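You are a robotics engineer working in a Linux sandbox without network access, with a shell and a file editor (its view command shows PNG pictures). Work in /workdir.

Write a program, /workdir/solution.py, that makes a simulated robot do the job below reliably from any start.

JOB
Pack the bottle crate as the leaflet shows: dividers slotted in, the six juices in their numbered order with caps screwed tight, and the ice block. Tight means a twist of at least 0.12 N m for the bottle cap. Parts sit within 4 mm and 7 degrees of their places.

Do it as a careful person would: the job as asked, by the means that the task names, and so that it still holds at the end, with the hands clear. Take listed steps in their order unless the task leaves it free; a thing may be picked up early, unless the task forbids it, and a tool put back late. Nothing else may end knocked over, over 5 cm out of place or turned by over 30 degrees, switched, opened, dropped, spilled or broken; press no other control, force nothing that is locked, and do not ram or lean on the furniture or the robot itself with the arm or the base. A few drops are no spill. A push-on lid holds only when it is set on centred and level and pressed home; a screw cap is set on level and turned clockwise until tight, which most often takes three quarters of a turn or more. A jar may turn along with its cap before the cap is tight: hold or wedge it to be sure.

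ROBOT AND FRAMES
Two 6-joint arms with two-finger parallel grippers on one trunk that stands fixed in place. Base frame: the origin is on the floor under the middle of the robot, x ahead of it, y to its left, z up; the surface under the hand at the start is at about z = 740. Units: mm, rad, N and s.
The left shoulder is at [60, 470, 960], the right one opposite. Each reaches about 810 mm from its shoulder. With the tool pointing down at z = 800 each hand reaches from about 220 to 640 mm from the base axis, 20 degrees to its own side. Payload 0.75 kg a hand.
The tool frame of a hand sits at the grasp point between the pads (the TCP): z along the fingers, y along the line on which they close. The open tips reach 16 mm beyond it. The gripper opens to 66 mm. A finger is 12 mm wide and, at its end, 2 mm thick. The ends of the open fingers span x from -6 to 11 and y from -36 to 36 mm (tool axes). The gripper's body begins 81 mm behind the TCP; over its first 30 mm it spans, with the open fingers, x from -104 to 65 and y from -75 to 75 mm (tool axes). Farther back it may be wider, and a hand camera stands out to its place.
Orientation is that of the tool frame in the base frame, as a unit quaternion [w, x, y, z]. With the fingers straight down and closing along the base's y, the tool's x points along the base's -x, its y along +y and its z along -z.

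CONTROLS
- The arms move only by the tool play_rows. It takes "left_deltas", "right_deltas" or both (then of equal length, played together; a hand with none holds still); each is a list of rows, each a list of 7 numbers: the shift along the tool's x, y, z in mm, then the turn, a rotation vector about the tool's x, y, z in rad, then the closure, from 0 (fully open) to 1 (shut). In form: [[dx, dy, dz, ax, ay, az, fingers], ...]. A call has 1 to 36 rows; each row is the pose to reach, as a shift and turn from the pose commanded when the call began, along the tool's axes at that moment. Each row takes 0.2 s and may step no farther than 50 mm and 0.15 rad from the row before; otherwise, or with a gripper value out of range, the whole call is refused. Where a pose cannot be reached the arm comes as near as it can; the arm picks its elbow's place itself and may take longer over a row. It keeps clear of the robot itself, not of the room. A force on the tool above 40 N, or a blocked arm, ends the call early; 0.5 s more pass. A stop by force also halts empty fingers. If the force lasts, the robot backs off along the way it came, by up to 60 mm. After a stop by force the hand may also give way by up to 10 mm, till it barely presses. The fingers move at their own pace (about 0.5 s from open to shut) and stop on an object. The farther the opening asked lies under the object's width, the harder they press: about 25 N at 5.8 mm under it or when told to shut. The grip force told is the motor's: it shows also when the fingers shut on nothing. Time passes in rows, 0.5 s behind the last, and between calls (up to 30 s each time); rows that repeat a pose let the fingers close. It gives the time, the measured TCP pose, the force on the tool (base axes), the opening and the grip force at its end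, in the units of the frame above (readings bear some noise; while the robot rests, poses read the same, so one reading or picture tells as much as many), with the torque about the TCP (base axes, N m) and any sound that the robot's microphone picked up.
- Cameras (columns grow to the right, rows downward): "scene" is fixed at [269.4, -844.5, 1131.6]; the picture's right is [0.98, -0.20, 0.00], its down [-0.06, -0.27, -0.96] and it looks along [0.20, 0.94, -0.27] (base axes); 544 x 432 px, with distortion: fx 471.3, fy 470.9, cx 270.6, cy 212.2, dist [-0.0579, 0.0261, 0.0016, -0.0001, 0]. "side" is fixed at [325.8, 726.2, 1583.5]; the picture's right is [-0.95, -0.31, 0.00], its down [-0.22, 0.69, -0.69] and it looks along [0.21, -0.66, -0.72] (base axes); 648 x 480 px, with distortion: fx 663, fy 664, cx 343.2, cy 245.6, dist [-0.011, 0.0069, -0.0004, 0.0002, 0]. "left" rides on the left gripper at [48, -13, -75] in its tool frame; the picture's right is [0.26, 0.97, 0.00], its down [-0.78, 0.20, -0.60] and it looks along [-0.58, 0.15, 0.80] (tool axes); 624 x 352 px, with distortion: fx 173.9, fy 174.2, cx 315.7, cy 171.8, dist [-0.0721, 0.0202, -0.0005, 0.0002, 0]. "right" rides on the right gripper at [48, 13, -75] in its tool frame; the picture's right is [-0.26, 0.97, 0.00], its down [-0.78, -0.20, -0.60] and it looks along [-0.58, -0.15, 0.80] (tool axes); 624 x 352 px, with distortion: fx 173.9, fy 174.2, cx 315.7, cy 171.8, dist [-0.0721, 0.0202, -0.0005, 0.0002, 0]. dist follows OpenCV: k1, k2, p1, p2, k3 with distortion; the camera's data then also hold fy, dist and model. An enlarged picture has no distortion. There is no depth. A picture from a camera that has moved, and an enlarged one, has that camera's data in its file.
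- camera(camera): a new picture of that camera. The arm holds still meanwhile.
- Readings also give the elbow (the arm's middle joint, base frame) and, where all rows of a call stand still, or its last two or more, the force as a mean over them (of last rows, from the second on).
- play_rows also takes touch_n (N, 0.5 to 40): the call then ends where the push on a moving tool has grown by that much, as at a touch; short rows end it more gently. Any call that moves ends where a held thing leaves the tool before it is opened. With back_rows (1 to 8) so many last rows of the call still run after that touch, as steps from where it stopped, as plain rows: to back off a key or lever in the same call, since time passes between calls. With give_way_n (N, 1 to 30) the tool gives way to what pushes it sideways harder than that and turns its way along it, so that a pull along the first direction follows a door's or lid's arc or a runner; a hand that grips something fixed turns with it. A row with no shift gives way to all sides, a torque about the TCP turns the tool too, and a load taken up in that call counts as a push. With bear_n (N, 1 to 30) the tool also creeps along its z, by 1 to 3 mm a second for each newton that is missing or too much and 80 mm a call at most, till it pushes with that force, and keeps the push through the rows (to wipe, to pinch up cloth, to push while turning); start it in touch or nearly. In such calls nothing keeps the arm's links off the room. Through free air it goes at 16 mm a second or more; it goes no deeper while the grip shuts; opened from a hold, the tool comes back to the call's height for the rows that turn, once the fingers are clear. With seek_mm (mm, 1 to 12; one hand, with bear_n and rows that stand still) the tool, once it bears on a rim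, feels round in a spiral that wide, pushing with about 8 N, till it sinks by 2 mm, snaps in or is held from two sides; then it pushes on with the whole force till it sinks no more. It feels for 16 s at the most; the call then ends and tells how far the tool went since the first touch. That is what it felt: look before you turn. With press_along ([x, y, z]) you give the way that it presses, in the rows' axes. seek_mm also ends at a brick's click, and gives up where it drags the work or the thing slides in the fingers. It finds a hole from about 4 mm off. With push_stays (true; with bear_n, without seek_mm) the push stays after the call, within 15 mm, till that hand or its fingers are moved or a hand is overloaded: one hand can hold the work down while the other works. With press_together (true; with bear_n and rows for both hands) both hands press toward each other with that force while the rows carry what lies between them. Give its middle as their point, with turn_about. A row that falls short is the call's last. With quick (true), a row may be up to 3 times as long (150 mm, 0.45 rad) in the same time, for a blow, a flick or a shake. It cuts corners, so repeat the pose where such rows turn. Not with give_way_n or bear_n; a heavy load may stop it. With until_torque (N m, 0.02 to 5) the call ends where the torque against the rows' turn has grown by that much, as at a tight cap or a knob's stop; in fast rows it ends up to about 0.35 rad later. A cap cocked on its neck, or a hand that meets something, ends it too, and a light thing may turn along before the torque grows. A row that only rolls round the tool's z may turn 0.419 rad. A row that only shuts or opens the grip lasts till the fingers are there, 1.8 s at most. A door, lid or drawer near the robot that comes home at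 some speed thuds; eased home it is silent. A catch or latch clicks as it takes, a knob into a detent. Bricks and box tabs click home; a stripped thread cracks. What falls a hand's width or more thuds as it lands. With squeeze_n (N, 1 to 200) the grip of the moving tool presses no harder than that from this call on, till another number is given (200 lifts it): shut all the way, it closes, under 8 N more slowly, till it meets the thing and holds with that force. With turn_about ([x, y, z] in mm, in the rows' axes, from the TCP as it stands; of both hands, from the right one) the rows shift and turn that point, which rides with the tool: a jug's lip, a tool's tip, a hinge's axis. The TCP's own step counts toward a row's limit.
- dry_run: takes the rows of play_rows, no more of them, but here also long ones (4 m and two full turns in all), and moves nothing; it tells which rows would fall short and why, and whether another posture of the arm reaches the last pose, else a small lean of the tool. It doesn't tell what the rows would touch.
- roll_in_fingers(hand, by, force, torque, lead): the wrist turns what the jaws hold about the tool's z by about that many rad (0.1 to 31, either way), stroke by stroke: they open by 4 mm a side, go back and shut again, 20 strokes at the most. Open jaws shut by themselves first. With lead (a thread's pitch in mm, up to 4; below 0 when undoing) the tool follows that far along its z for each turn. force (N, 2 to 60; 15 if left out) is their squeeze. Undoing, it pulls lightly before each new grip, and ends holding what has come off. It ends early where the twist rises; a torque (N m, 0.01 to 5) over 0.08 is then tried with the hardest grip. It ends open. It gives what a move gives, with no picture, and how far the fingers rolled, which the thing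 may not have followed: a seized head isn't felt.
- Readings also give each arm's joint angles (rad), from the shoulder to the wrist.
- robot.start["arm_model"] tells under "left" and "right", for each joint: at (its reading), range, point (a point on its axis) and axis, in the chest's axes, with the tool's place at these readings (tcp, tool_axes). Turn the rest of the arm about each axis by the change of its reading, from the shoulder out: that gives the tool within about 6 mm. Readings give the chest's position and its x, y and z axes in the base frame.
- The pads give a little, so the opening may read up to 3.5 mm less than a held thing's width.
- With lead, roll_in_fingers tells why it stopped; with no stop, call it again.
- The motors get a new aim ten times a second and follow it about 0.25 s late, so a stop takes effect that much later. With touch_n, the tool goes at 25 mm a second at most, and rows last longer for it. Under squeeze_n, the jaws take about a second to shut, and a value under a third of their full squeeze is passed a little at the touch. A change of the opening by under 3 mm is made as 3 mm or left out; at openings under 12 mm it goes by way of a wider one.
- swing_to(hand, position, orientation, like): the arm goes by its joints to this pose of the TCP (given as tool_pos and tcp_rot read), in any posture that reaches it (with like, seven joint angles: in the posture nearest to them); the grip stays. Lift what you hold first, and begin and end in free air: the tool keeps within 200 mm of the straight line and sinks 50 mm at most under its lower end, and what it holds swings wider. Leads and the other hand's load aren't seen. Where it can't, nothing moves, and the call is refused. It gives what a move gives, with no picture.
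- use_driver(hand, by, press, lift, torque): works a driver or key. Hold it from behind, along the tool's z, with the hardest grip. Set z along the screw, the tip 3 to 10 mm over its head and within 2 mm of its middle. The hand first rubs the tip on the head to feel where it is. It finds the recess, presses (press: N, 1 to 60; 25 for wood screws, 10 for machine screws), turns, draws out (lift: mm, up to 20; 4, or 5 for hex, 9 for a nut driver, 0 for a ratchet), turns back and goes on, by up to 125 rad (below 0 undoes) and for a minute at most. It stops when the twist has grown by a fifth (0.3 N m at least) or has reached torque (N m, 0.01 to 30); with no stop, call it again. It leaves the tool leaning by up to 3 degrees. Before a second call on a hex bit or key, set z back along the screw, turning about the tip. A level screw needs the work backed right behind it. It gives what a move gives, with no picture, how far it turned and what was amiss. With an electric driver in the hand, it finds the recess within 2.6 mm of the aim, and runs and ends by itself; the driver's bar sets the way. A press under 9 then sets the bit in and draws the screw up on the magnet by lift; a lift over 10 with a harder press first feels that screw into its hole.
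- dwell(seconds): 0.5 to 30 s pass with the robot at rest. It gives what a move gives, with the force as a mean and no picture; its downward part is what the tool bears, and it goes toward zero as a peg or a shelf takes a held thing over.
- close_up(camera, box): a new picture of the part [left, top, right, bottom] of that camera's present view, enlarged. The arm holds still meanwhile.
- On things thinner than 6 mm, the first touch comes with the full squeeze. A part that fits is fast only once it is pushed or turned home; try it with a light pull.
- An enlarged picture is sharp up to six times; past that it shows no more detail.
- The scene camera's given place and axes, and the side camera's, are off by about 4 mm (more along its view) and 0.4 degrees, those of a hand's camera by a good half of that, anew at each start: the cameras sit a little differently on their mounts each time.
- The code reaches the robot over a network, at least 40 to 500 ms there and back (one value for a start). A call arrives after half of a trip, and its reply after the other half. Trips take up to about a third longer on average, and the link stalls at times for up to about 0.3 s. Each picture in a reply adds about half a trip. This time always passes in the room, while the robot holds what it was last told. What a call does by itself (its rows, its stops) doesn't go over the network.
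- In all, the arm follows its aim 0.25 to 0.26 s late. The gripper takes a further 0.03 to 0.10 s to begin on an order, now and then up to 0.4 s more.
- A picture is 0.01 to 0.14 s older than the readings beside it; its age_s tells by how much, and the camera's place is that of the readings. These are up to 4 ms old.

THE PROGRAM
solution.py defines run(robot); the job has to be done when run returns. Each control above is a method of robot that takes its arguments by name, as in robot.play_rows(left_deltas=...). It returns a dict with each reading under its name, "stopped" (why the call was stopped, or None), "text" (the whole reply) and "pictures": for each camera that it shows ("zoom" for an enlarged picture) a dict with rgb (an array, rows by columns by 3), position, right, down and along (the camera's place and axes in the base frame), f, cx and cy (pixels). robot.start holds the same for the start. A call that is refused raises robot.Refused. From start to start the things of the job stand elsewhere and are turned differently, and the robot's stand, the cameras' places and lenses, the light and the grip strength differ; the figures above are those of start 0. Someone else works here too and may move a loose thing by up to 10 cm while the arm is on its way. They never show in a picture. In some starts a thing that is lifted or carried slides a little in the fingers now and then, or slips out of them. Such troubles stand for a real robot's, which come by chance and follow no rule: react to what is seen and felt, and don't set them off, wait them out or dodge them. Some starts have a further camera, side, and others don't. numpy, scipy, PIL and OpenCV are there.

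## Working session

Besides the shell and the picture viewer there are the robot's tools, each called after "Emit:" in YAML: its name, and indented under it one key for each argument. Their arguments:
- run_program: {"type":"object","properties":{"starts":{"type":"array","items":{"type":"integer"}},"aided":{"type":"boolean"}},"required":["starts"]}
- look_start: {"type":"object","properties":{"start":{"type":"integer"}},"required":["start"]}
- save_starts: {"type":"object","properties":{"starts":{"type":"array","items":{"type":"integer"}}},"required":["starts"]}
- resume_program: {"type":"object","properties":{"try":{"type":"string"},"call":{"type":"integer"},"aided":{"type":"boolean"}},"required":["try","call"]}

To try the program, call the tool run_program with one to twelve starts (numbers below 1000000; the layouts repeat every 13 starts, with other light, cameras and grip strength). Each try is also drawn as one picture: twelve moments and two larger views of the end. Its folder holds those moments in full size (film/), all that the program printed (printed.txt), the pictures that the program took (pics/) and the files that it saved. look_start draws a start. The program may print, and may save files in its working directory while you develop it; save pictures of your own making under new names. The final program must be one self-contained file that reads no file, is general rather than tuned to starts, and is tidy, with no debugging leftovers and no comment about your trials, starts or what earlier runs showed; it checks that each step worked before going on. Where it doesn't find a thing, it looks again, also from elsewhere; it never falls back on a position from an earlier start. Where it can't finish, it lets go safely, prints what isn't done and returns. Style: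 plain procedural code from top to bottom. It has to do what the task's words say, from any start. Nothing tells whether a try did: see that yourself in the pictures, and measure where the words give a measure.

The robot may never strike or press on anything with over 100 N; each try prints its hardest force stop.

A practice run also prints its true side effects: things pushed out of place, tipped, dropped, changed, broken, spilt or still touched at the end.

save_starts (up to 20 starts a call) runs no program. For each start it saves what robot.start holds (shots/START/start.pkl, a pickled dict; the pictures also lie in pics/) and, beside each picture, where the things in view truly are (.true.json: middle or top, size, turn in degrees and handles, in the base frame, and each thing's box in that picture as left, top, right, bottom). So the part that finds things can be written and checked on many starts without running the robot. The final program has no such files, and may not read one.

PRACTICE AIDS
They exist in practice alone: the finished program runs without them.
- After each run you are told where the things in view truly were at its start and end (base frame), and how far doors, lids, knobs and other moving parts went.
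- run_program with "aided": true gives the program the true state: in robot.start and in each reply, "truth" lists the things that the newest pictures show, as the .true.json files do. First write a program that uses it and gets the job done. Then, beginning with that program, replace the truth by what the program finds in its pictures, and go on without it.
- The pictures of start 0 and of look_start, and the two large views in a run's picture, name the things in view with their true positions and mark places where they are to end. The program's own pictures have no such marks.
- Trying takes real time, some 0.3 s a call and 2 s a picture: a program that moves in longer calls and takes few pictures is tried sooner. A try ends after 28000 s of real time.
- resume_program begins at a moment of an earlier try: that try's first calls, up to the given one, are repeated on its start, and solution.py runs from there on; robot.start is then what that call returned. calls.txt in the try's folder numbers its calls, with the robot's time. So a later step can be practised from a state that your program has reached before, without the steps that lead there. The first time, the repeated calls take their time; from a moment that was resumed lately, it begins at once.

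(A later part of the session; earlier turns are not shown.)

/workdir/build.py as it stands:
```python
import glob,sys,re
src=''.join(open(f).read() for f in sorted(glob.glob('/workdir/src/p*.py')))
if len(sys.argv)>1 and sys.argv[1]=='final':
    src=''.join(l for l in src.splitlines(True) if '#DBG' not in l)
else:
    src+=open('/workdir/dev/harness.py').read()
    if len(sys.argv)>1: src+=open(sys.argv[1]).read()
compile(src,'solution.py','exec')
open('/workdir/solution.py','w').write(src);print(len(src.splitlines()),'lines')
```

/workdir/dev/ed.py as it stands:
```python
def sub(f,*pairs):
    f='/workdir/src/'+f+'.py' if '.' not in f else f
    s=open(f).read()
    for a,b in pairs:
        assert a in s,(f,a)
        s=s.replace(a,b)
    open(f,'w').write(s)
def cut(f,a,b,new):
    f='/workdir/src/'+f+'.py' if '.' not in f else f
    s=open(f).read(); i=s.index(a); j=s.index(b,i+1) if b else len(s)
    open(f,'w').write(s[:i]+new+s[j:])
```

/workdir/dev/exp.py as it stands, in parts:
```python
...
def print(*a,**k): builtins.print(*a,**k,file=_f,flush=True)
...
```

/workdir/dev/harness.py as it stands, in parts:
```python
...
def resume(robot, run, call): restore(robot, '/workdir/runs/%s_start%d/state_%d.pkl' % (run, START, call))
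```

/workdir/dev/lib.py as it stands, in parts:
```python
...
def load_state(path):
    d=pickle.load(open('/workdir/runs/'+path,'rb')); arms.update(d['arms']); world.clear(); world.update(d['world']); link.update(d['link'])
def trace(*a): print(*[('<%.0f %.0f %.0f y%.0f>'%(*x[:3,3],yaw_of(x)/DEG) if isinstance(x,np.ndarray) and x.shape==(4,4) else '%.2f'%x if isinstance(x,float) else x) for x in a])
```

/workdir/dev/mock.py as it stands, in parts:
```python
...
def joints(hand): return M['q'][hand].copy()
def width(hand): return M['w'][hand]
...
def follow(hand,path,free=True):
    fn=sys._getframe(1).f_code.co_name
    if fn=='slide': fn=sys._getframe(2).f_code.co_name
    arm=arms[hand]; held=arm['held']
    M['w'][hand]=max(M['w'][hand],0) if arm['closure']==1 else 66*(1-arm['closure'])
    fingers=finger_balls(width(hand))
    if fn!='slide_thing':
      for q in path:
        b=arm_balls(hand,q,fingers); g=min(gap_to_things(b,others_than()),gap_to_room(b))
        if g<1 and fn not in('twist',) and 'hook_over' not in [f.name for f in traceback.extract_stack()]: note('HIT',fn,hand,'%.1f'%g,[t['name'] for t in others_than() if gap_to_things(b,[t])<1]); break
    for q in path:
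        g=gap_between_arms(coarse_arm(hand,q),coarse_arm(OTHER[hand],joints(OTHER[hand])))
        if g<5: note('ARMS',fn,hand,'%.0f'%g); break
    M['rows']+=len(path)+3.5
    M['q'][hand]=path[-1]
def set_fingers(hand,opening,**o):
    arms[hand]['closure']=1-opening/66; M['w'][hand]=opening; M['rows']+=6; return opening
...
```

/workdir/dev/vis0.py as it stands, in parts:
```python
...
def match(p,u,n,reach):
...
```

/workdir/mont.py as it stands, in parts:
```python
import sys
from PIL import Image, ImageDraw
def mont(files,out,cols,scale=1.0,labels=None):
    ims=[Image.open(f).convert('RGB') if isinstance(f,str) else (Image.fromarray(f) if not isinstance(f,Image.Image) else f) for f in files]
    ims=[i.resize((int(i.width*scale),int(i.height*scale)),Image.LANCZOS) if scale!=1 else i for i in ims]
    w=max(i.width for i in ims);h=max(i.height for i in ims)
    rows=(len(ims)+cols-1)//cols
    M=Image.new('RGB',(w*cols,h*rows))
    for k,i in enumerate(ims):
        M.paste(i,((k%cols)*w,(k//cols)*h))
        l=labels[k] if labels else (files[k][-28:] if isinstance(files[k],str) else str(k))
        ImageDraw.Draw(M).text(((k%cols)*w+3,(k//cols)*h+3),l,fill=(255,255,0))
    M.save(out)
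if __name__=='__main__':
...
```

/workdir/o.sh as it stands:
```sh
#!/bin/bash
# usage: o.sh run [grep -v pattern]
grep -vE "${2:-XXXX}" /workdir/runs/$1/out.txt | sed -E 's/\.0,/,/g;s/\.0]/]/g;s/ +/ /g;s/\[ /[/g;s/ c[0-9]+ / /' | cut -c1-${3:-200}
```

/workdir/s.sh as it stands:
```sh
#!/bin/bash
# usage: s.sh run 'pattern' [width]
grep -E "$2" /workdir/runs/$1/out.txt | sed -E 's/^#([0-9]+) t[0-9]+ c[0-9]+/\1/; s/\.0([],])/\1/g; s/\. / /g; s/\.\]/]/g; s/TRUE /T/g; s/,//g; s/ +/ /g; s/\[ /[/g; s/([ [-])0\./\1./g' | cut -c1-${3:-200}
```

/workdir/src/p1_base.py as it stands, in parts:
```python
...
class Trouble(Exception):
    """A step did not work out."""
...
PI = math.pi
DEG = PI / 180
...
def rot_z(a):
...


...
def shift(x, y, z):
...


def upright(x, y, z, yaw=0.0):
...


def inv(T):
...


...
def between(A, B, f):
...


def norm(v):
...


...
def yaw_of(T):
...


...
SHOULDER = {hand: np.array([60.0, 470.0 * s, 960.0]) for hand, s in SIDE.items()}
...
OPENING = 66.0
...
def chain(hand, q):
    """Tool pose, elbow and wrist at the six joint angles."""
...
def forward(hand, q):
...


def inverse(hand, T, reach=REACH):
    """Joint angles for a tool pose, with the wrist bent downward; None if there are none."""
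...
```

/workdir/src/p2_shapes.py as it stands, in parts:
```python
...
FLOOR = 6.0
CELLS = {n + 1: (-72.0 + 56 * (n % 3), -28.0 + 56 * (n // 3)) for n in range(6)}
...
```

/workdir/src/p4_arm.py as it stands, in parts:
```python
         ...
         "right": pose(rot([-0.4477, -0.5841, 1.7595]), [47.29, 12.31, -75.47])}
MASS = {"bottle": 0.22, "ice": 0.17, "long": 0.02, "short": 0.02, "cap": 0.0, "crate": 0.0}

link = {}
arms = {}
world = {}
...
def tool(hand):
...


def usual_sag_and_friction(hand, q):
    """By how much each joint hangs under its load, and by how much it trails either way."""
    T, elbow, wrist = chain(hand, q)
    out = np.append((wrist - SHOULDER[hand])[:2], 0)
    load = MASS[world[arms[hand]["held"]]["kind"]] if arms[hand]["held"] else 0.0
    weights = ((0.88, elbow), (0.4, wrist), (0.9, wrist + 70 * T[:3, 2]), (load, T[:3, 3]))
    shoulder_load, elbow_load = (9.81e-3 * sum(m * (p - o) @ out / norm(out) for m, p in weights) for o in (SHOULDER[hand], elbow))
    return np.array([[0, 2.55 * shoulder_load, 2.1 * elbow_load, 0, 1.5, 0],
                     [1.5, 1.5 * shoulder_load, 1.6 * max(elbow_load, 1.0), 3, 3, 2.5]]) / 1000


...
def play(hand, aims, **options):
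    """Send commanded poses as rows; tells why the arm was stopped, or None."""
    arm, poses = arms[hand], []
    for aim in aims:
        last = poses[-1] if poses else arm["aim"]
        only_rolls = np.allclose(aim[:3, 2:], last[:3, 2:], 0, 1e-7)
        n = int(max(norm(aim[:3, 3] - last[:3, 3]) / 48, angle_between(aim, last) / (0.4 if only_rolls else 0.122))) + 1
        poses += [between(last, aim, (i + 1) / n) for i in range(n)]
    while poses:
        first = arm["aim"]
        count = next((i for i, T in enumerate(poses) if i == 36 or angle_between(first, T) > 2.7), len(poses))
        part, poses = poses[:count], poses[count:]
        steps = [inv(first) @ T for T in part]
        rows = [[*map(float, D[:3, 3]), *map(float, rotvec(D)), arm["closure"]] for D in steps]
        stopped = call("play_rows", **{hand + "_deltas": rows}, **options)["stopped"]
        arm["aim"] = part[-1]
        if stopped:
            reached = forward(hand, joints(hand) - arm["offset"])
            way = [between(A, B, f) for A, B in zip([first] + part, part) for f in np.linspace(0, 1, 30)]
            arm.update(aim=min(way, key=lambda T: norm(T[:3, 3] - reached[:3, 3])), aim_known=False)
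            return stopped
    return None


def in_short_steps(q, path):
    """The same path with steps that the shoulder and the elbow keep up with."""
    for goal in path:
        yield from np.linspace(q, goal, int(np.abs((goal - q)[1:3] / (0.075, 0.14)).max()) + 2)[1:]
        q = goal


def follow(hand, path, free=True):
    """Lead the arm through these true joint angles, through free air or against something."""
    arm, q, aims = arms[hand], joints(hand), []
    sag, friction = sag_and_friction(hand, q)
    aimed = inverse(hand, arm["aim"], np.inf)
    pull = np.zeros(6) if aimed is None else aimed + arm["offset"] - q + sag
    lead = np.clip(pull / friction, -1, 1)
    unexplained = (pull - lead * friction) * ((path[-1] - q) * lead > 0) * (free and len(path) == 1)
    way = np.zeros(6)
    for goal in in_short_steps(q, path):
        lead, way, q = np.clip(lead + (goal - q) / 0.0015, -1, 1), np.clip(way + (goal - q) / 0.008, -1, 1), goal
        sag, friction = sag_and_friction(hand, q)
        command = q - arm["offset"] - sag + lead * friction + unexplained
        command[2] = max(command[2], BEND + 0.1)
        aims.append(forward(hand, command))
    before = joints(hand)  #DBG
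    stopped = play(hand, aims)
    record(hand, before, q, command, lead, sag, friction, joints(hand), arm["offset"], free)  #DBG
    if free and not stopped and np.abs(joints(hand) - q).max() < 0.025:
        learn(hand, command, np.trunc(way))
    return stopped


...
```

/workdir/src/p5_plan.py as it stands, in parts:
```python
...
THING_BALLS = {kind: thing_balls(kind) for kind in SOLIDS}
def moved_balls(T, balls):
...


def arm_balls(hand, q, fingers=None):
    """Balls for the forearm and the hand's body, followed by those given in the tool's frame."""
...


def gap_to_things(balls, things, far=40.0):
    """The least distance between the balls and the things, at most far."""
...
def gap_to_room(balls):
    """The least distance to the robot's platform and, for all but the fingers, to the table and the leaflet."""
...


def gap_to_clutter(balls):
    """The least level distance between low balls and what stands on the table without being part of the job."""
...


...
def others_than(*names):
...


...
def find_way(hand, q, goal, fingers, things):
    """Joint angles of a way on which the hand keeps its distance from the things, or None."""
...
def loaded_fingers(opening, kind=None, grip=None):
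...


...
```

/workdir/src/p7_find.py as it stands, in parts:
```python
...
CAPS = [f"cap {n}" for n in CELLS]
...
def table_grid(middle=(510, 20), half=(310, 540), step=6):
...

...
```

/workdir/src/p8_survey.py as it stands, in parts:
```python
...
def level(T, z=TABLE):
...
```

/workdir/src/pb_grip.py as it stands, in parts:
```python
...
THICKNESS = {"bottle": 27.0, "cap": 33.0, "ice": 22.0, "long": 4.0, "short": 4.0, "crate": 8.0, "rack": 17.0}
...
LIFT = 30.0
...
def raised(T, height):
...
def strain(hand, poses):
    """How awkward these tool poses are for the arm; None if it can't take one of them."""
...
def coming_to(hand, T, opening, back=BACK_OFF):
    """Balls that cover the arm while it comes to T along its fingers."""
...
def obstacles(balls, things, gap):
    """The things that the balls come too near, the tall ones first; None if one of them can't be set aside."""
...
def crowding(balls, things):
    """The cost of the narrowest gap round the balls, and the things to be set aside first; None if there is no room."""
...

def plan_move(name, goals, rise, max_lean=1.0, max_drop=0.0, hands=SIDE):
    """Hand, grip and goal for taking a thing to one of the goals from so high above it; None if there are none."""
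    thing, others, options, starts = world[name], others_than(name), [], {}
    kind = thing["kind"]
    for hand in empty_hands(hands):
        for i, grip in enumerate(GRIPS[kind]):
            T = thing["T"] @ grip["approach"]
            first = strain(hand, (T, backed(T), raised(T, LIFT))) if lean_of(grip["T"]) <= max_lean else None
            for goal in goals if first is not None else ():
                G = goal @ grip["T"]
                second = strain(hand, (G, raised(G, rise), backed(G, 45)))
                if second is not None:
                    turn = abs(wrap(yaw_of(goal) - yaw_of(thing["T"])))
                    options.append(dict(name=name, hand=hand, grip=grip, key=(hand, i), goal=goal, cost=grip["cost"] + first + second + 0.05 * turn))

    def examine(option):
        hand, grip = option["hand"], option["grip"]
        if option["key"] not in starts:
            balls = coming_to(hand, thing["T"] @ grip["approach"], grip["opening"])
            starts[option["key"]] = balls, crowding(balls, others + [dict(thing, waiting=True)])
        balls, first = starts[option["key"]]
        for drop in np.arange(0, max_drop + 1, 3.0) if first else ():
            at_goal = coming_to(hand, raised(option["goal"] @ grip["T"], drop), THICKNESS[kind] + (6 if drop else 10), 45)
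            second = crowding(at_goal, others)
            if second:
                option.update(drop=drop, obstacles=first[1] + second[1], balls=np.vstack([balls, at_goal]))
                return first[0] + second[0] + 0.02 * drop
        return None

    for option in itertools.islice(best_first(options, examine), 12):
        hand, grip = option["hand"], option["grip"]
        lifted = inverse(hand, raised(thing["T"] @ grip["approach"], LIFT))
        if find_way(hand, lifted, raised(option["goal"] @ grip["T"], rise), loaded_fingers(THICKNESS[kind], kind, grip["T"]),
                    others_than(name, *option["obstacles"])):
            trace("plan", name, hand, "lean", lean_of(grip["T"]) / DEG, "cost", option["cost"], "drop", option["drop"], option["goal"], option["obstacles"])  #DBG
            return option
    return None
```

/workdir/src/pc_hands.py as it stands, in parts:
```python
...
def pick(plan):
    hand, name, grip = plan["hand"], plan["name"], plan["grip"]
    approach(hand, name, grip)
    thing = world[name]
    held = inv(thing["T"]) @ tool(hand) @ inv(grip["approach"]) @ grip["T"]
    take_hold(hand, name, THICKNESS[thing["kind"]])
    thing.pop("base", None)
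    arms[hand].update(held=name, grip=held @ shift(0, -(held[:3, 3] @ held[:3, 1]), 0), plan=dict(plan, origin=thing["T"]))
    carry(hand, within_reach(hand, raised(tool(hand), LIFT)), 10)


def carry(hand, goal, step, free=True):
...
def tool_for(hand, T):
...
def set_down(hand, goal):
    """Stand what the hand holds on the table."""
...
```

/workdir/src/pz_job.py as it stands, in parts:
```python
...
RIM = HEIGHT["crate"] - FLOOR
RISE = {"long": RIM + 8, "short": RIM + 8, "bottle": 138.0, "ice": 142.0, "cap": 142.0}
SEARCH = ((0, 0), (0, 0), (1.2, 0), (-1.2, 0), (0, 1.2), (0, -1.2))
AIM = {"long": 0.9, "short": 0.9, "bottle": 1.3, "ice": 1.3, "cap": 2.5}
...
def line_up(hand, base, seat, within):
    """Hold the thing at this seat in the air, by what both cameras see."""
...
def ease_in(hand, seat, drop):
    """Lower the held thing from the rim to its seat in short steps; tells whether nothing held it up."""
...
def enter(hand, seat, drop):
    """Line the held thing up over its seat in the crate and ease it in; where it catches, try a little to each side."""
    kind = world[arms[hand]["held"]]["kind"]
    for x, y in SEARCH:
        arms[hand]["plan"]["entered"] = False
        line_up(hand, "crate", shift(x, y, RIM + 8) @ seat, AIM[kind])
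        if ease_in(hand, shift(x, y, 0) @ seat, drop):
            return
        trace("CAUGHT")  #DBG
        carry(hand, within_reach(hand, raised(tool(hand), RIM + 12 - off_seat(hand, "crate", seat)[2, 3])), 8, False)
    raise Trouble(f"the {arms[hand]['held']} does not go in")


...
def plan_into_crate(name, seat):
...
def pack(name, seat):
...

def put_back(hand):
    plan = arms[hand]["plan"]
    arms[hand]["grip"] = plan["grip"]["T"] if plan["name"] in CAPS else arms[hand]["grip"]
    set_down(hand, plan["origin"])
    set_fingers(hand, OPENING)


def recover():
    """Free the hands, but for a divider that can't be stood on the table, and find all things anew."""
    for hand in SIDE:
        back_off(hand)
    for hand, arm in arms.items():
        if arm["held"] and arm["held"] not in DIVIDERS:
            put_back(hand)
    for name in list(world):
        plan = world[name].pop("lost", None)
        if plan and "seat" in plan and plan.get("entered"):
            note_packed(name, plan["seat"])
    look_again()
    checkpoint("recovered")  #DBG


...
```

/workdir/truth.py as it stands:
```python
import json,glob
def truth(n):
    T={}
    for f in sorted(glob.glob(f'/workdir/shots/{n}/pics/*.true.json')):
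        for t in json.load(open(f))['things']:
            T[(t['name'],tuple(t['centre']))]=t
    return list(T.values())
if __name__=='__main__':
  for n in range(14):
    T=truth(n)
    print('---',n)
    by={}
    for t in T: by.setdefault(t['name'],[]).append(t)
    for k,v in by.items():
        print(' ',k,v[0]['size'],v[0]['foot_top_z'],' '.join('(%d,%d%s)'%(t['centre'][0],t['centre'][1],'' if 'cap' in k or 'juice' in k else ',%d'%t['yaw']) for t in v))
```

View /workdir/m.png

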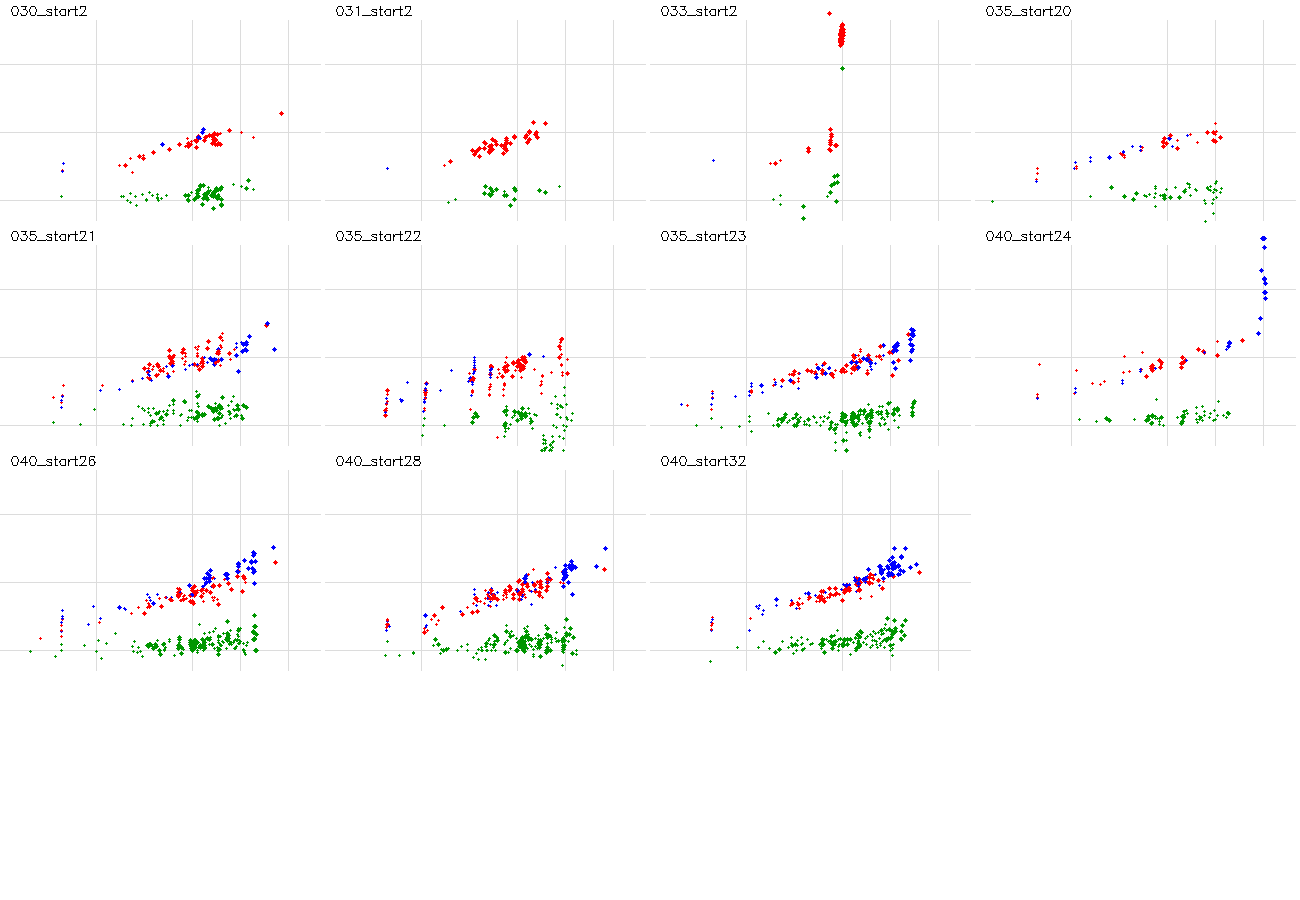

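```bash
cd /workdir && o() { awk -v a=$2 -v b=$3 '{n=substr($1,2)+0; if(n>=a&&n<=b)print}' runs/$1/out.txt > /tmp/x.txt; sed -E 's/^#([0-9]+) t[0-9]+ c[0-9]+/\1/; s/\.0([],])/\1/g; s/\. / /g; s/\.\]/]/g; s/TRUE /T/g; s/,//g; s/ +/ /g; s/\[ /[/g; s/([ [-])0\./\1./g' /tmp/x.txt | cut -c1-170; }; declare -f o > dev/o.sh; echo 26; o 040_start26 112 190; echo 28; o 040_start28 375 400;  o 040_start28 915 957
```

```text
26
112 shut long 2.90 25.80
118 held long [.87] 2 in hand [-.1 -.1 -2.7] [.5 .6 .6] T[334 -23 848] y-66.0 t1 err [0 .6 1 ] -.5
118 line up [-.7 1.5 4.7] [.6 -.3 -.5]
123 held long [.91] 2 in hand [.1 -.2 0 ] [-.1 -0 .4] T[334 -25 842] y-65.0 t0 err [-.2 1.1 1.4] -1.4
123 line up [.3 .5 -.9] [-.1 -.1 -.6]
126 held long [.91] 2 in hand [0 .2 -.3] [.1 -0 -.3] T[333 -25 844] y-65.0 t0 err [.1 .8 1.2] -.3
126 line up [-.2 -.6 .7] [.3 .1 .6]
131 held long [.92] 2 in hand [-0 -.3 .3] [-.3 .1 .6] T[333 -25 840] y-65.0 t0 err [.2 1 .9] -1.4
131 line up [.4 .1 -1.9] [-.5 -.2 -.5]
132 lowered 53.00 [2.5 -.5 3.1] [-.2 -1.6 7.7]
134 held long [.9] 2 in hand [.5 .1 -0 ] [-.8 -2.2 -.7] T[335 -25 827] y-64.0 t3 err [-.2 .6 .9] -1.3
134 entered 8.56 [-.3 .8 5.2]
134 CAUGHT
137 held long [.93] 2 in hand [-0 .1 -.5] [.9 -.4 .2] T[335 -24 848] y-64.0 t3 err [.5 .3 1.1] -1.3
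137 line up [-1.3 2.2 4.9] [.6 2.6 .9]
142 held long [.83] 2 in hand [0 0 .2] [.1 .1 .2] T[333 -26 841] y-65.0 t0 err [.7 .7 .6] -1.3
142 line up [1.3 .3 -1.7] [.2 -.3 -0 ]
145 held long [.88] 2 in hand [-.1 .1 -.2] [.1 -.1 -.3] T[333 -25 844] y-65.0 t0 err [.1 .9 1.1] -1.0
145 line up [-.3 -.1 .2] [.1 .1 .2]
146 lowered 53.00 [1.5 -.7 3.9] [-.4 -1.8 6.7]
148 held long [.88] 2 in hand [.6 -.3 .2] [-.9 -2.1 .1] T[334 -25 827] y-65.0 t3 err [.6 .4 1.5] -1.0
148 entered 8.82 [-.2 1 5.6]
148 CAUGHT
151 held long [.88] 2 in hand [0 .3 -.5] [.9 -.5 0 ] T[335 -24 849] y-65.0 t3 err [-.3 .2 1.3] -.9
151 line up [-2.5 2.5 5.8] [.6 2.9 .7]
156 held long [.84] 2 in hand [.1 -.1 .2] [.1 -0 .2] T[333 -27 841] y-66.0 t0 err [-.1 .3 1.4] -.5
156 line up [.9 -1 -1.8] [0 -.2 .1]
161 held long [.84] 2 in hand [-.1 -.4 .3] [-.1 .1 .7] T[335 -25 845] y-65.0 t0 err [.7 .8 1 ] -2.0
161 line up [-.6 2.6 1.6] [0 -0 -.6]
166 held long [.87] 2 in hand [.2 .3 -.2] [-0 0 -.4] T[333 -27 844] y-65.0 t0 err [-.1 .2 1.2] -.9
166 line up [.7 -.4 1 ] [.1 -.1 .6]
170 lowered 53.00 [1.2 .2 4 ] [0 -.6 7]
172 held long [.86] 2 in hand [.3 .1 0 ] [-.5 -2.3 -.7] T[333 -26 827] y-65.0 t3 err [.3 .8 1.7] -.4
172 entered 9.24 [-1.4 -.1 5.8]
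172 CAUGHT
175 held long [.91] 2 in hand [.1 .3 -.5] [.7 -.3 -.3] T[333 -26 849] y-65.0 t3 err [-.2 .2 1.2] .1
175 line up [.9 0 5.9] [1 2.9 1.7]
180 held long [.91] 2 in hand [-.1 -.3 .2] [-.1 0 .4] T[332 -24 843] y-66.0 t0 err [.2 .4 1 ] -1.0
180 line up [-.5 .3 -.2] [0 .1 -.4]
185 held long [.89] 2 in hand [.1 0 .2] [-0 -.1 -.1] T[332 -25 842] y-66.0 t0 err [-0 1.1 1 ] -.2
185 line up [0 -.6 -1.1] [-0 -.1 .3]
190 held long [.88] 2 in hand [.3 -.1 0 ] [-.2 -.1 .1] T[334 -25 844] y-66.0 t0 err [.2 .1 1.9] -.9
190 line up [1.4 1.4 1.3] [.1 -.2 -.3]
28
378 seated bottle 2 2 [.1 -.2 1.7] [-.2 .1 0 ] .75 387 [.2 .3 .4] T[271 -47 810] y-172.0 t0 err [-.4 -1.1 3.2] .4
378 CHECKPOINT bottle 2
378 plan bottle 3 left lean 24.00 cost .92 drop .00 <278.5 -102.9 747.1 y8.3 t0.4> []
380 refind bottle 3 left <270.2 220.9 737.8 y31.6 t1.0> .76 255 moved [1.8 -1.9 -2.2] T[272 223 804] y-147.0 t0 err [-.8 -2.6 -2.2] -1.4
384 at grip bottle 3 [1.5 1.2 .7] [0 .1 -.2]
387 STOPPED play_rows stopped in row 1 (left hand): the held thing left the tool; the commanded pose is now the measured one
388 shut bottle 3 26.50 30.90
393 held bottle 3 [.8] 2 in hand [-4.8 .3 -2.2] [.5 .1 .8] T[279 -104 950] y-170.0 t0 err [-.3 -2.1 1.3] -2.4
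393 line up [.4 -1.9 3.2] [.7 .1 -.8]
394 lowered 74.00 [.7 -.4 .9] [1 -2.9 -1.9]
396 held bottle 3 [.74] 2 in hand [.7 .1 -1.6] [.2 -.7 .3] T[279 -102 875] y-169.0 t0 err [-.7 -1.4 3.6] -2.9
396 line up [1 -.9 .6] [-.4 -.5 -0 ]
397 lowered 53.00 [-.8 .1 -6.9] [-1.8 4.3 -2.1]
399 held bottle 3 [.65] 2 in hand [-1 -0 2.5] [-.2 1.4 -.2] T[277 -100 847] y-169.0 t1 err [.1 -2 1 ] -2.7
399 entered -8.17 [-.6 1.8 -8.9]
400 lowered 40.75 [1 -.2 -2.5] [4 -10.7 -2.9]
915 lowered 74.00 [-.2 -.5 1.8] [.9 1 .2]
917 held ice [.96] 2 in hand [.1 -.3 1.1] [-.2 .6 .2] T[311 -143 860] y8.0 t1 err [-1.7 .9 -1.2] .2
917 line up [-1.2 -.7 2.2] [.4 1 0 ]
918 lowered 53.00 [.8 .4 .9] [.4 2.1 -.3]
920 held ice [.96] 2 in hand [.1 .4 -1.2] [-.5 -1.3 .5] T[312 -142 837] y7.0 t2 err [-1.1 2 -.1] .7
920 entered 3.44 [2.6 .9 2.4]
921 lowered 42.67 [.5 .3 -.9] [-.1 1.3 .9]
922 lowered 32.33 [-0 .1 -.6] [.6 1.5 1]
923 lowered 22.00 [.8 .3 1.4] [-.4 -.6 3.9]
929 seated ice 2 [1 -.4 5.8] [.4 -1.3 -.2] .97 174 [.9 .2 1.4] T[311 -143 790] y8.0 t0 err [-.1 1 4.9] .1
929 PRESS HOME ice
939 refind crate left <299.5 -58.5 739.6 y-81.9 t0.2> .69 355 moved [.4 -1.4 -.4] T[301 -57 773] y-82.0 t0 err [-1.6 -1.4 -.4] .1
939 seated ice 2 [-2.2 -1.3 -1 ] [.2 .5 .3] .95 135 [.3 .4 .3] T[311 -143 790] y8.0 t0 err [-1.5 -.1 -.1] .4
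939 CHECKPOINT ice
939 slide rack rack right <653.9 -314.5 740.0 y-84.8 t0.0> lean .00 .00
941 refind rack right <592.6 -315.3 739.0 y-85.6 t0.6> .75 340 moved [1.5 -.8 -1 ] 
945 at grip rack [1.1 1.8 2.5] [-.4 .1 -.2]
946 shut rack 19.00 33.10
947 slid None [1.4 .6 .3] 19.00
951 refind rack right <652.9 -317.6 739.1 y-84.8 t0.4> .70 341 moved [-1 -3.1 -.9] 
957 END
```

```bash
cd /workdir && . dev/o.sh; o 040_start28 205 212;  o 040_start28 252 258; echo 32; o 040_start32 150 156;  o 040_start32 458 468; o 040_start32 640 672; for s in 26 28 32; do ./s.sh 040_start$s "tight|capped|straighten" 230 | sed -E 's/\[0 .*(( [-.0-9]+){6})\] z/[..\1] z/'; done
```

```text
205 at grip short a [-.2 -2 -2.1] [.2 -.2 .2]
206 shut short a 2.90 33.30
209 refind crate right <324.2 -57.4 739.9 y-81.1 t0.1> .08 180 moved [-.7 .3 -.1] T[262 25 773] y-81.0 t0 err [62.1 -82.4 -.1] -.1
210 refind crate left <323.3 -57.4 741.7 y-80.6 t0.4> .14 554 moved [-1.6 .2 1.7] T[262 25 773] y-81.0 t0 err [61.4 -82.6 1.7] .4
210 SETBACK Trouble('the crate is not where it was last seen') ['pack2280' 'put_in_crate2074' 'enter2017' 'line_up1978' 'check_held1969' 'measure_held1427' 'look_into_cra
210 CHECKPOINT setback
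256 held short a [.92] 2 in hand [0 -.1 .1] [-.2 0 0 ] T[302 -68 844] y-172.0 t1 err [-1.1 -.1 1.4] .4
256 line up [-.3 -.5 .5] [-.2 -.1 -0 ]
257 lowered 53.00 [1.8 .8 4.2] [0 .1 6.9]
257 CAUGHT
32
151 held short b [.84] 1 in hand [.4 -1.4 1.9] [-.5 -.8 2.6] T[309 1 844] y170.0 t1 err [-.5 -.4 .2] -.4
151 line up [-1 2.1 -1.8] [-.6 .7 -2.5]
155 lowered 53.00 [.1 1.6 6.3] [.7 .1 13.5]
155 CAUGHT
461 held bottle 6 [.66] 2 in hand [-.3 0 .7] [.7 .3 1.6] T[323 -79 874] y-1.0 t1 err [-0 -1.6 -1.2] -7.9
461 line up [-3.2 4 -2.8] [.7 .7 -1.6]
465 lowered 53.00 [5.8 -3 9.7] [4.1 -8.2 13.2]
465 CAUGHT
468 held bottle 6 [.66] 2 in hand [-1 .2 -.7] [1.9 5.5 1.6] T[326 -84 882] y0.0 t5 err [-.3 -1.8 -.8] -9.1
468 line up [-2.7 -.3 5.7] [1 4 -1.7]
640 shut cap 3 31.50 33.40
648 tight 8.10 [0 .05 .05 .06 .03 .06 .07 .05 .09 .23 .23 .23 .22] z 881.94 [-3.9 -9.7 2.7]
650 straighten [-.06 -.18]
656 capped bottle 1 2 114.26 .82 .67 T[287 37 869] y52.0 t0 err [-1.6 -.1 1.3] 25.2 T[287 37 810] y-94.0 t0 err [-2.4 .6 2 ] -6.7 T[303 -39 773] y-98.0 t0 err [-.9 .5 1.1
656 RETIGHTEN False 114.26
664 centred [.9 -1.9 -3.5]
665 shut cap 3 31.70 32.50
667 tight 8.70 [0 .03 .28] z 878.15 [3.9 10 1.9]
669 straighten [-.02 -.02]
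566 tight 8.40 [.. .17 .17 .24 .22 .24 .23] z 881.95 [3.7 4.2 0]
568 straighten [-.06 -.04]
574 capped bottle 3 2 115.06 .93 .65 T[330 -87 869] y68.0 t0 err [-2.4 .9 1.7] 41.4 T[330 -87 810] y25.0 t0 err [-1.2 .6 1.7] -5.3 T[340 -39 773] y-66.0 t0 err [-1.9 .2 .9] -.4
624 tight 8.30 [.. .01 .06 .12 .23 .27 .4] z 879.52 [-1.9 2.9 2.3]
626 straighten [-.08 -.04]
633 capped bottle 4 2 115.03 .94 .71 T[336 34 869] y100.0 t0 err [-.8 1 1.3] 20.6 T[336 34 810] y-66.0 t0 err [0 1.1 1.3] 3.3 T[340 -40 773] y-67.0 t0 err [.3 .9 .3] .6
685 tight 8.40 [.. .06 .04 .15 .2 .26 .32] z 880.78 [-.3 -1.8 .3]
687 straighten [-.05 -.04]
691 capped bottle 5 1 113.10 .87 .79 T[335 35 869] y100.0 t0 err [24 -48.1 .1] 12.9 T[359 -14 810] y-67.0 t0 err [-.6 .6 2 ] .1 T[340 -40 773] y-67.0 t0 err [-1.2 .7 1.6] .6
736 tight 8.30 [.. .06 .03 .1 .2 .24 .41] z 882.27 [.4 1.7 -.2]
738 straighten [-.03 .01]
742 capped bottle 6 1 114.63 .94 .84 T[381 -66 869] y35.0 t0 err [-1.5 1.3 .7] 80.1 T[381 -66 810] y-67.0 t0 err [-2.2 1.2 1.1] 2.4 T[340 -40 773] y-67.0 t0 err [-1.7 .3 1.2] .5
794 tight 8.20 [.. .05 .16 .2 .26 .26 .25] z 882.95 [-3.1 -8.1 .7]
796 straighten [-.05 -.04]
803 capped bottle 1 2 115.19 .91 .70 T[287 18 869] y-101.0 t0 err [-1.5 .5 1.9] 35.3 T[287 18 810] y-153.0 t0 err [-1.3 .5 1.7] -.9 T[340 -39 773] y-67.0 t0 err [-.8 .4 1 ] .0
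865 tight 8.30 [.. .04 .04 .11 .19 .23 .43] z 881.66 [-1.4 -3 0]
867 straighten [-.06 -.07]
872 capped bottle 2 1 116.72 .90 .83 T[308 -36 869] y12.0 t0 err [-1.6 .3 3.1] -79.5 T[308 -36 810] y-157.0 t0 err [-.7 .3 1.4] -.7 T[340 -39 773] y-67.0 t0 err [-.9 .1 1.3] .0
593 tight 8.40 [.. .01 .07 .17 .22 .28 .34] z 880.19 [-.5 -4.1 .6]
595 straighten [-.03 -.06]
600 capped bottle 3 1 116.57 .98 .84 T[278 -101 869] y38.0 t0 err [-1.2 .6 2.2] 57.5 T[278 -101 810] y-172.0 t0 err [-.5 .7 .6] -2.3 T[301 -58 773] y-82.0 t0 err [-1.1 .5 .3] .4
645 tight 8.30 [.. .03 .05 .08 .23 .23 .38] z 879.45 [3.7 5.2 -.3]
647 straighten [-.04 -.02]
653 capped bottle 5 2 114.36 .93 .83 T[325 -38 869] y33.0 t0 err [-1 -.1 1.8] 67.3 T[325 -38 810] y95.0 t0 err [-.6 .4 2.5] 3.8 T[301 -57 773] y-82.0 t0 err [-1.3 -.2 1 ] .3
701 tight 8.30 [.. .06 -0 .07 .17 .22 .47] z 881.54 [.5 0 2.2]
703 straighten [-.04 -.04]
709 capped bottle 6 2 115.33 .95 .72 T[333 -92 869] y92.0 t0 err [-.6 -.4 1.1] 1.5 T[333 -92 810] y98.0 t0 err [-.7 -.6 .7] -3.1 T[301 -57 773] y-82.0 t0 err [-1.5 -.5 .4] .3
754 tight 8.40 [.. .02 .1 .22 .2 .22 .39] z 876.66 [-1.1 -6 4.5]
756 straighten [-.08 -.11]
761 capped bottle 1 2 114.33 .74 .82 T[325 -38 869] y33.0 t0 err [-61.6 48.6 1.5] 70.2 T[264 10 810] y-82.0 t0 err [-.2 1.4 2.2] 4.4 T[301 -57 773] y-82.0 t0 err [-.4 .6 .6] .1
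811 tight 8.30 [.. .14 .16 .23 .2 .25 .3] z 881.76 [1.9 .6 .1]
813 straighten [-.04 -.05]
818 capped bottle 2 1 116.17 .92 .83 T[269 -47 869] y35.0 t0 err [-.9 .2 2.7] 67.5 T[269 -47 810] y-171.0 t0 err [-.5 .9 1.5] 4.9 T[301 -57 773] y-82.0 t0 err [-1.2 .3 1 ] .2
875 tight 8.30 [.. .03 .05 .11 .23 .26 .46] z 885.89 [.4 -.5 -.5]
877 straighten [-.04 -.01]
883 capped bottle 4 2 114.89 .90 .80 T[320 18 869] y10.0 t0 err [-.9 -.7 2.2] 87.9 T[320 18 810] y-82.0 t0 err [-.5 .2 2.3] 1.3 T[301 -57 773] y-82.0 t0 err [-.7 -0 .9] -.2
542 tight 8.30 [.. .1 .05 .13 .22 .27 .38] z 882.57 [.2 .3 -.5]
544 straighten [0 -.01]
548 capped bottle 3 1 115.95 .90 .79 T[271 -76 869] y95.0 t0 err [-1.6 .5 1.4] -1.8 T[271 -76 810] y83.0 t0 err [-1.3 .2 .4] 10.4 T[303 -40 773] y-97.0 t0 err [-1.5 .2 .3] -.4
590 tight 8.20 [.. .03 .15 .2 .26 .23 .39] z 883.22 [3.2 2.3 -.4]
592 straighten [.03 -.03]
597 capped bottle 6 2 114.57 .88 .73 T[325 -83 869] y73.0 t0 err [-1.3 0 .8] 7.4 T[325 -83 810] y-8.0 t0 err [-2.1 -.9 1.2] -.0 T[303 -40 773] y-97.0 t0 err [-1.7 .2 .4] -.5
648 tight 8.10 [.. .05 .09 .23 .23 .23 .22] z 881.94 [-3.9 -9.7 2.7]
650 straighten [-.06 -.18]
656 capped bottle 1 2 114.26 .82 .67 T[287 37 869] y52.0 t0 err [-1.6 -.1 1.3] 25.2 T[287 37 810] y-94.0 t0 err [-2.4 .6 2 ] -6.7 T[303 -39 773] y-98.0 t0 err [-.9 .5 1.1] .2
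667 tight 8.70 [0 .03 .28] z 878.15 [3.9 10 1.9]
669 straighten [-.02 -.02]
675 capped bottle 1 2 114.74 .83 .73 T[287 35 869] y49.0 t0 err [-.4 .8 1.6] 31.0 T[287 35 810] y-97.0 t0 err [-.6 1.3 1.8] -1.3 T[303 -39 773] y-98.0 t0 err [.2 .9 .7] .1
719 tight 8.20 [.. .06 .14 .2 .2 .26 .26] z 883.55 [1.4 2 .1]
721 straighten [-.04 -.02]
725 capped bottle 2 1 117.30 .89 .83 T[279 -19 869] y-26.0 t0 err [-2.2 .5 2.8] -76.2 T[279 -19 810] y172.0 t0 err [-2.5 1 .5] -5.0 T[303 -38 773] y-98.0 t0 err [-1 -.6 .3] .2
771 tight 8.30 [.. .03 .04 .11 .18 .22 .32] z 881.49 [4 5.6 -1.2]
773 straighten [0 0]
778 capped bottle 5 2 114.75 .84 .75 T[279 -19 869] y-26.0 t0 err [51.8 -7.1 .9] -66.2 T[333 -27 810] y172.0 t0 err [-1.3 1.2 1.2] 7.0 T[304 -38 773] y-98.0 t0 err [-2.7 -0 .4] .3
838 tight 8.20 [.. .06 0 .04 .12 .22 .28] z 878.89 [-4.3 4.3 1.6]
840 straighten [-.06 -.01]
846 capped bottle 4 2 114.73 .94 .78 T[341 26 869] y-125.0 t0 err [-.9 1 .8] 21.8 T[341 26 810] y83.0 t0 err [-.5 1.7 1.1] -3.7 T[304 -39 773] y-98.0 t0 err [-.8 1.2 -.5] .0
```

```bash
cd /workdir && ls runs/040_start26 | grep -v -E "^(o[0-9]|state|k_)"; python3 - <<'E'
import re,glob,numpy as np
for f in sorted(glob.glob('/workdir/runs/035_*/out.txt')+glob.glob('/workdir/runs/040_*/out.txt')):
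    out=[];last=None
    for l in open(f):
        m=re.match(r'#(\d+) .* held (.*?) \[.*in hand \[(.*?)\] \[(.*?)\]',l)
        if m:
            d=np.array(m[3].split(),float);r=np.array(m[4].split(),float)
            if m[2][:3]!='cap' and (np.abs(d).max()>4.5 or np.abs(r[:2]).max()>4): out.append('%s %s%s %s %s'%(m[1],m[2],'*' if m[2]!=last else '',d.round().astype(int).tolist(),r.round().astype(int).tolist()))
            last=m[2]
    print(f.split('/')[-2],'; '.join(out).replace(', ',' '))
E
```

```text
calls.txt
film
film.png
out.txt
pics
printed.txt
rec.pkl
solution.py
035_start20 
035_start21 196 bottle 1* [0 0 -7] [0 -1 1]; 298 bottle 4* [-2 0 -8] [-2 0 -8]; 379 bottle 6* [-1 0 7] [0 1 -1]
035_start22 179 short b* [-4 0 -1] [7 6 2]; 187 short b [-3 1 6] [-1 2 -4]; 210 short b [-2 -2 3] [-1 11 4]; 213 short b [-2 0 -6] [0 1 2]; 238 short b [0 -2 6] [0 8 3]; 243 short b [3 1 -9] [0 -2 0]; 271 short b [-10 -1 -4] [-1 17 4]; 276 short b [4 0 0] [1 -9 -1]; 281 short b [-4 0 2] [-1 11 1]; 286 short b [-9 -1 1] [-1 14 2]; 292 short b [-7 0 -4] [0 2 0]
035_start23 434 bottle 5* [-2 1 7] [-2 0 -3]
040_start24 116 short b* [0 5 1] [5 -8 2]; 123 short b [-1 -1 0] [-4 8 0]; 149 short a* [-5 0 0] [0 0 0]; 262 bottle 3* [1 2 4] [3 5 0]; 303 bottle 3 [2 -2 -7] [2 -3 4]
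040_start26 215 short b* [0 0 -5] [0 0 0]; 423 bottle 4* [-3 0 -5] [-1 0 -3]
040_start28 246 short a* [-1 0 6] [2 -7 0]; 260 short a [-1 0 0] [-1 5 0]; 393 bottle 3* [-5 0 -2] [0 0 1]; 893 ice* [-7 0 11] [1 1 0]; 909 ice [0 0 -6] [0 -1 0]
040_start32 57 bottle 2* [0 0 -6] [0 0 -1]; 162 short b [-13 0 -2] [6 3 4]; 170 short b [10 1 6] [-3 3 -2]; 174 short b [3 -5 4] [-4 -5 2]; 393 bottle 5* [-5 0 -2] [1 1 3]; 468 bottle 6 [-1 0 -1] [2 6 2]; 473 bottle 6 [2 0 -2] [-5 0 -9]; 860 ice* [7 0 -6] [-1 0 0]; 866 ice [-6 0 2] [0 1 0]
```

```bash
cd /workdir && python3 - <<'E'
exec(open('dev/ed.py').read())
sub('p4_arm',('''def usual_sag_and_friction(hand, q):
    """By how much each joint hangs under its load, and by how much it trails either way."""
    T, elbow, wrist = chain(hand, q)
    out = np.append((wrist - SHOULDER[hand])[:2], 0)
    load = MASS[world[arms[hand]["held"]]["kind"]] if arms[hand]["held"] else 0.0
    weights = ((0.88, elbow), (0.4, wrist), (0.9, wrist + 70 * T[:3, 2]), (load, T[:3, 3]))
    shoulder_load, elbow_load = (9.81e-3 * sum(m * (p - o) @ out / norm(out) for m, p in weights) for o in (SHOULDER[hand], elbow))
''','''def joint_loads(hand, q, name):
    """The torques (N m) of the weights about the shoulder and the elbow, with this thing or none in the hand."""
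    T, elbow, wrist = chain(hand, q)
    out = np.append((wrist - SHOULDER[hand])[:2], 0)
    weights = ((0.88, elbow), (0.4, wrist), (0.9, wrist + 70 * T[:3, 2]), (MASS[world[name]["kind"]] if name else 0.0, T[:3, 3]))
    return [9.81e-3 * sum(m * (p - o) @ out / norm(out) for m, p in weights) for o in (SHOULDER[hand], elbow)]


def too_heavy(hand, T, name):
    return joint_loads(hand, inverse(hand, T, np.inf), name)[0] > STALL_LOAD - 0.9


def usual_sag_and_friction(hand, q):
    """By how much each joint hangs under its load, and by how much it trails either way."""
    shoulder_load, elbow_load = joint_loads(hand, q, arms[hand]["held"])
'''),
('''"cap": 0.0, "crate": 0.0}
''','''"cap": 0.0}
STALL_LOAD = 12.0
'''),
('''def in_short_steps(q, path):
    """The same path with steps that the shoulder and the elbow keep up with."""
    for goal in path:
        yield from np.linspace(q, goal, int(np.abs((goal - q)[1:3] / (0.075, 0.14)).max()) + 2)[1:]
''','''def in_short_steps(hand, q, path):
    """The same path with steps that the elbow and the shoulder, which rises slowly under load, keep up with."""
    for goal in path:
        spare = np.clip((STALL_LOAD - joint_loads(hand, q, arms[hand]["held"])[0]) / 2.2, 0.3, 1) if goal[1] < q[1] else 1
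        yield from np.linspace(q, goal, int(np.abs((goal - q)[1:3] / (0.075 * spare, 0.14)).max()) + 2)[1:]
'''),
('in in_short_steps(q, path):','in in_short_steps(hand, q, path):'),
('''            reached = forward(hand, joints(hand) - arm["offset"])
            way = [between(A, B, f) for A, B in zip([first] + part, part) for f in np.linspace(0, 1, 30)]
            arm.update(aim=min(way, key=lambda T: norm(T[:3, 3] - reached[:3, 3])), aim_known=False)
''','''            arm.update(aim=forward(hand, joints(hand) - arm["offset"]), aim_known=False)
'''))
sub('pb_grip',('''def plan_move(name,''','''def drawing_in(hand, name, grip, things):
    """A shift along the table to where the arm can lift the thing, the balls on that way and what stands in it; or None."""
    T, kind, choices = world[name]["T"] @ grip["approach"], world[name]["kind"], []
    inward = (SHOULDER[hand] - T[:3, 3]) * (1, 1, 0)
    for turn in (0, 0.35, -0.35, 0.7, -0.7):
        steps = [d * rot_z(turn) @ inward / norm(inward) for d in range(0, 200, 10)]
        steps = steps[:1 + sum(too_heavy(hand, shift(*step) @ T, name) for step in steps)]
        if len(steps) == 1:
            return np.zeros(3), np.zeros((0, 4)), []
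        path = [inverse(hand, shift(*step) @ T) for step in steps[1:]]
        if all(q is not None for q in path):
            balls = np.vstack([arm_balls(hand, q, loaded_fingers(THICKNESS[kind], kind, grip["T"])) for q in path])
            near = obstacles(balls, things, 7)
            if near is not None and gap_to_room(balls) > 2.5:
                choices.append((steps[-1], balls, near))
    return min(choices, key=lambda choice: len(choice[2]), default=None)


def plan_move(name,'''),
('''                if second is not None:
                    turn =''','''                if second is not None and not too_heavy(hand, G, name):
                    turn ='''),
('''            starts[option["key"]] = balls, crowding(balls, others + [dict(thing, waiting=True)])
        balls, first = starts[option["key"]]
        for drop in np.arange(0, max_drop + 1, 3.0) if first else ():
''','''            first = crowding(balls, others + [dict(thing, waiting=True)])
            starts[option["key"]] = balls, first, first and drawing_in(hand, name, grip, others)
        balls, first, drawn = starts[option["key"]]
        for drop in np.arange(0, max_drop + 1, 3.0) if drawn else ():
'''),
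('''                option.update(drop=drop, obstacles=first[1] + second[1], balls=np.vstack([balls, at_goal]))
                return first[0] + second[0] + 0.02 * drop
''','''                option.update(drop=drop, draw=drawn[0], obstacles=first[1] + drawn[2] + second[1], balls=np.vstack([balls, drawn[1], at_goal]))
                return first[0] + second[0] + 0.02 * drop + norm(drawn[0]) / 150 + 2.0 * len(drawn[2])
'''),
('''raised(thing["T"] @ grip["approach"], LIFT))
        if find_way''','''raised(shift(*option["draw"]) @ thing["T"] @ grip["approach"], LIFT))
        if lifted is not None and find_way'''),
('option["goal"], option["obstacles"])  #DBG','option["goal"], option["obstacles"], "draw", option["draw"])  #DBG'))
sub('pc_hands',('''    arms[hand].update(held=name, grip=held @ shift(0, -(held[:3, 3] @ held[:3, 1]), 0), plan=dict(plan, origin=thing["T"]))
    carry(''','''    held = held @ shift(0, -(held[:3, 3] @ held[:3, 1]), 0)
    origin = level(shift(*plan["draw"]) @ tool(hand) @ inv(held), thing["T"][2, 3])
    arms[hand].update(held=name, grip=held, plan=dict(plan, origin=origin))
    if plan["draw"].any():
        carry(hand, raised(shift(*plan["draw"]) @ tool(hand), 14), 6, False)
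        trace("drawn", tool(hand)[:3, 3] - (origin @ held)[:3, 3], link["now"][hand + "_contact_force"])  #DBG
    carry('''))
cut('pz_job','def put_back(hand):','def recover():','''def put_back(hand):
    """Stand what the hand holds where it was taken, or else on the nearest free spot."""
    arm, origin = arms[hand], arms[hand]["plan"]["origin"]
    name, kind = arm["held"], world[arm["held"]]["kind"]
    if name in CAPS:
        arm["grip"] = arm["plan"]["grip"]["T"]
    spots = sorted(table_grid(origin[:2, 3], (240, 240), 24), key=lambda spot: norm(spot - origin[:3, 3]))[1:]
    for goal in [origin] + [upright(*spot, yaw_of(origin)) for spot in spots]:
        G, balls = tool_for(hand, goal), moved_balls(goal, THING_BALLS[kind])
        if strain(hand, (raised(G, -2), raised(G, 25))) is None or too_heavy(hand, shift(*0.03 * (SHOULDER[hand] - G[:3, 3])) @ G, name):
            continue
        free = goal is origin or min(gap_to_things(np.vstack([balls, coming_to(hand, G, OPENING)]), others_than()), gap_to_clutter(balls)) > 15
        if free and find_way(hand, joints(hand), raised(G, 25), loaded_fingers(width(hand), kind, arm["grip"]), others_than()):
            set_down(hand, goal)
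            set_fingers(hand, OPENING)
            return
    raise Trouble(f"there is no spot for the {name}")


''')
sub('pz_job',('SEARCH = ((0, 0), (0, 0), (1.2, 0), (-1.2, 0), (0, 1.2), (0, -1.2))','SEARCH = ((0, 0, 0), (0, 0, 0), (0, 0, 1.3), (0, 0, -1.3), (0, 1.2, 0), (0, -1.2, 0), (1.2, 0, 0), (-1.2, 0, 0))'),
('''    for x, y in SEARCH:
        arms[hand]["plan"]["entered"] = False
        line_up(hand, "crate", shift(x, y, RIM + 8) @ seat, AIM[kind])
        if ease_in(hand, shift(x, y, 0) @ seat, drop):
''','''    for x, y, turn in SEARCH:
        aim = seat @ upright(x, y, 0, turn * DEG)
        arms[hand]["plan"]["entered"] = False
        line_up(hand, "crate", raised(aim, RIM + 8), AIM[kind])
        if ease_in(hand, aim, drop):
'''))
E
cat > dev/t11.py <<'E'
def dev_run(robot):
    resume(robot,'040',283)
    pack('bottle 3', shift(*CELLS[3], FLOOR))
E
python3 build.py dev/t11.py; python3 - <<'E'
exec(open('/workdir/dev/lib.py').read())
load_state('040_start24/state_283.pkl')
t=time.time();p=plan_into_crate('bottle 3',shift(*CELLS[3],FLOOR));print(time.time()-t)
p=plan_move('ice',[upright(350,-300,740,k) for k in np.arange(8)*PI/4],25);print(time.time()-t)
E
```

```text
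2531 lines
plan bottle 3 left lean 54.00 cost 2.87 drop 0.00 <358 -9 746 y-103> [] draw [-40.35  29.52   0.  ]
0.19995784759521484
plan ice right lean 35.00 cost 1.72 drop 0.00 <350 -300 740 y90> [] draw [-16.01 -11.99   0.  ]
0.41550445556640625
```

```bash
cd /workdir && python3 build.py; sed -i "s/and 'hook_over' not in \[f.name for f in traceback.extract_stack()\]/and fn!='set_cap_on' and 'hook_over' not in [f.name for f in traceback.extract_stack()]/" dev/mock.py; (nohup python3 dev/mock.py 0-39 > mock_a.txt 2>&1 &)
```

```text
2528 lines
```

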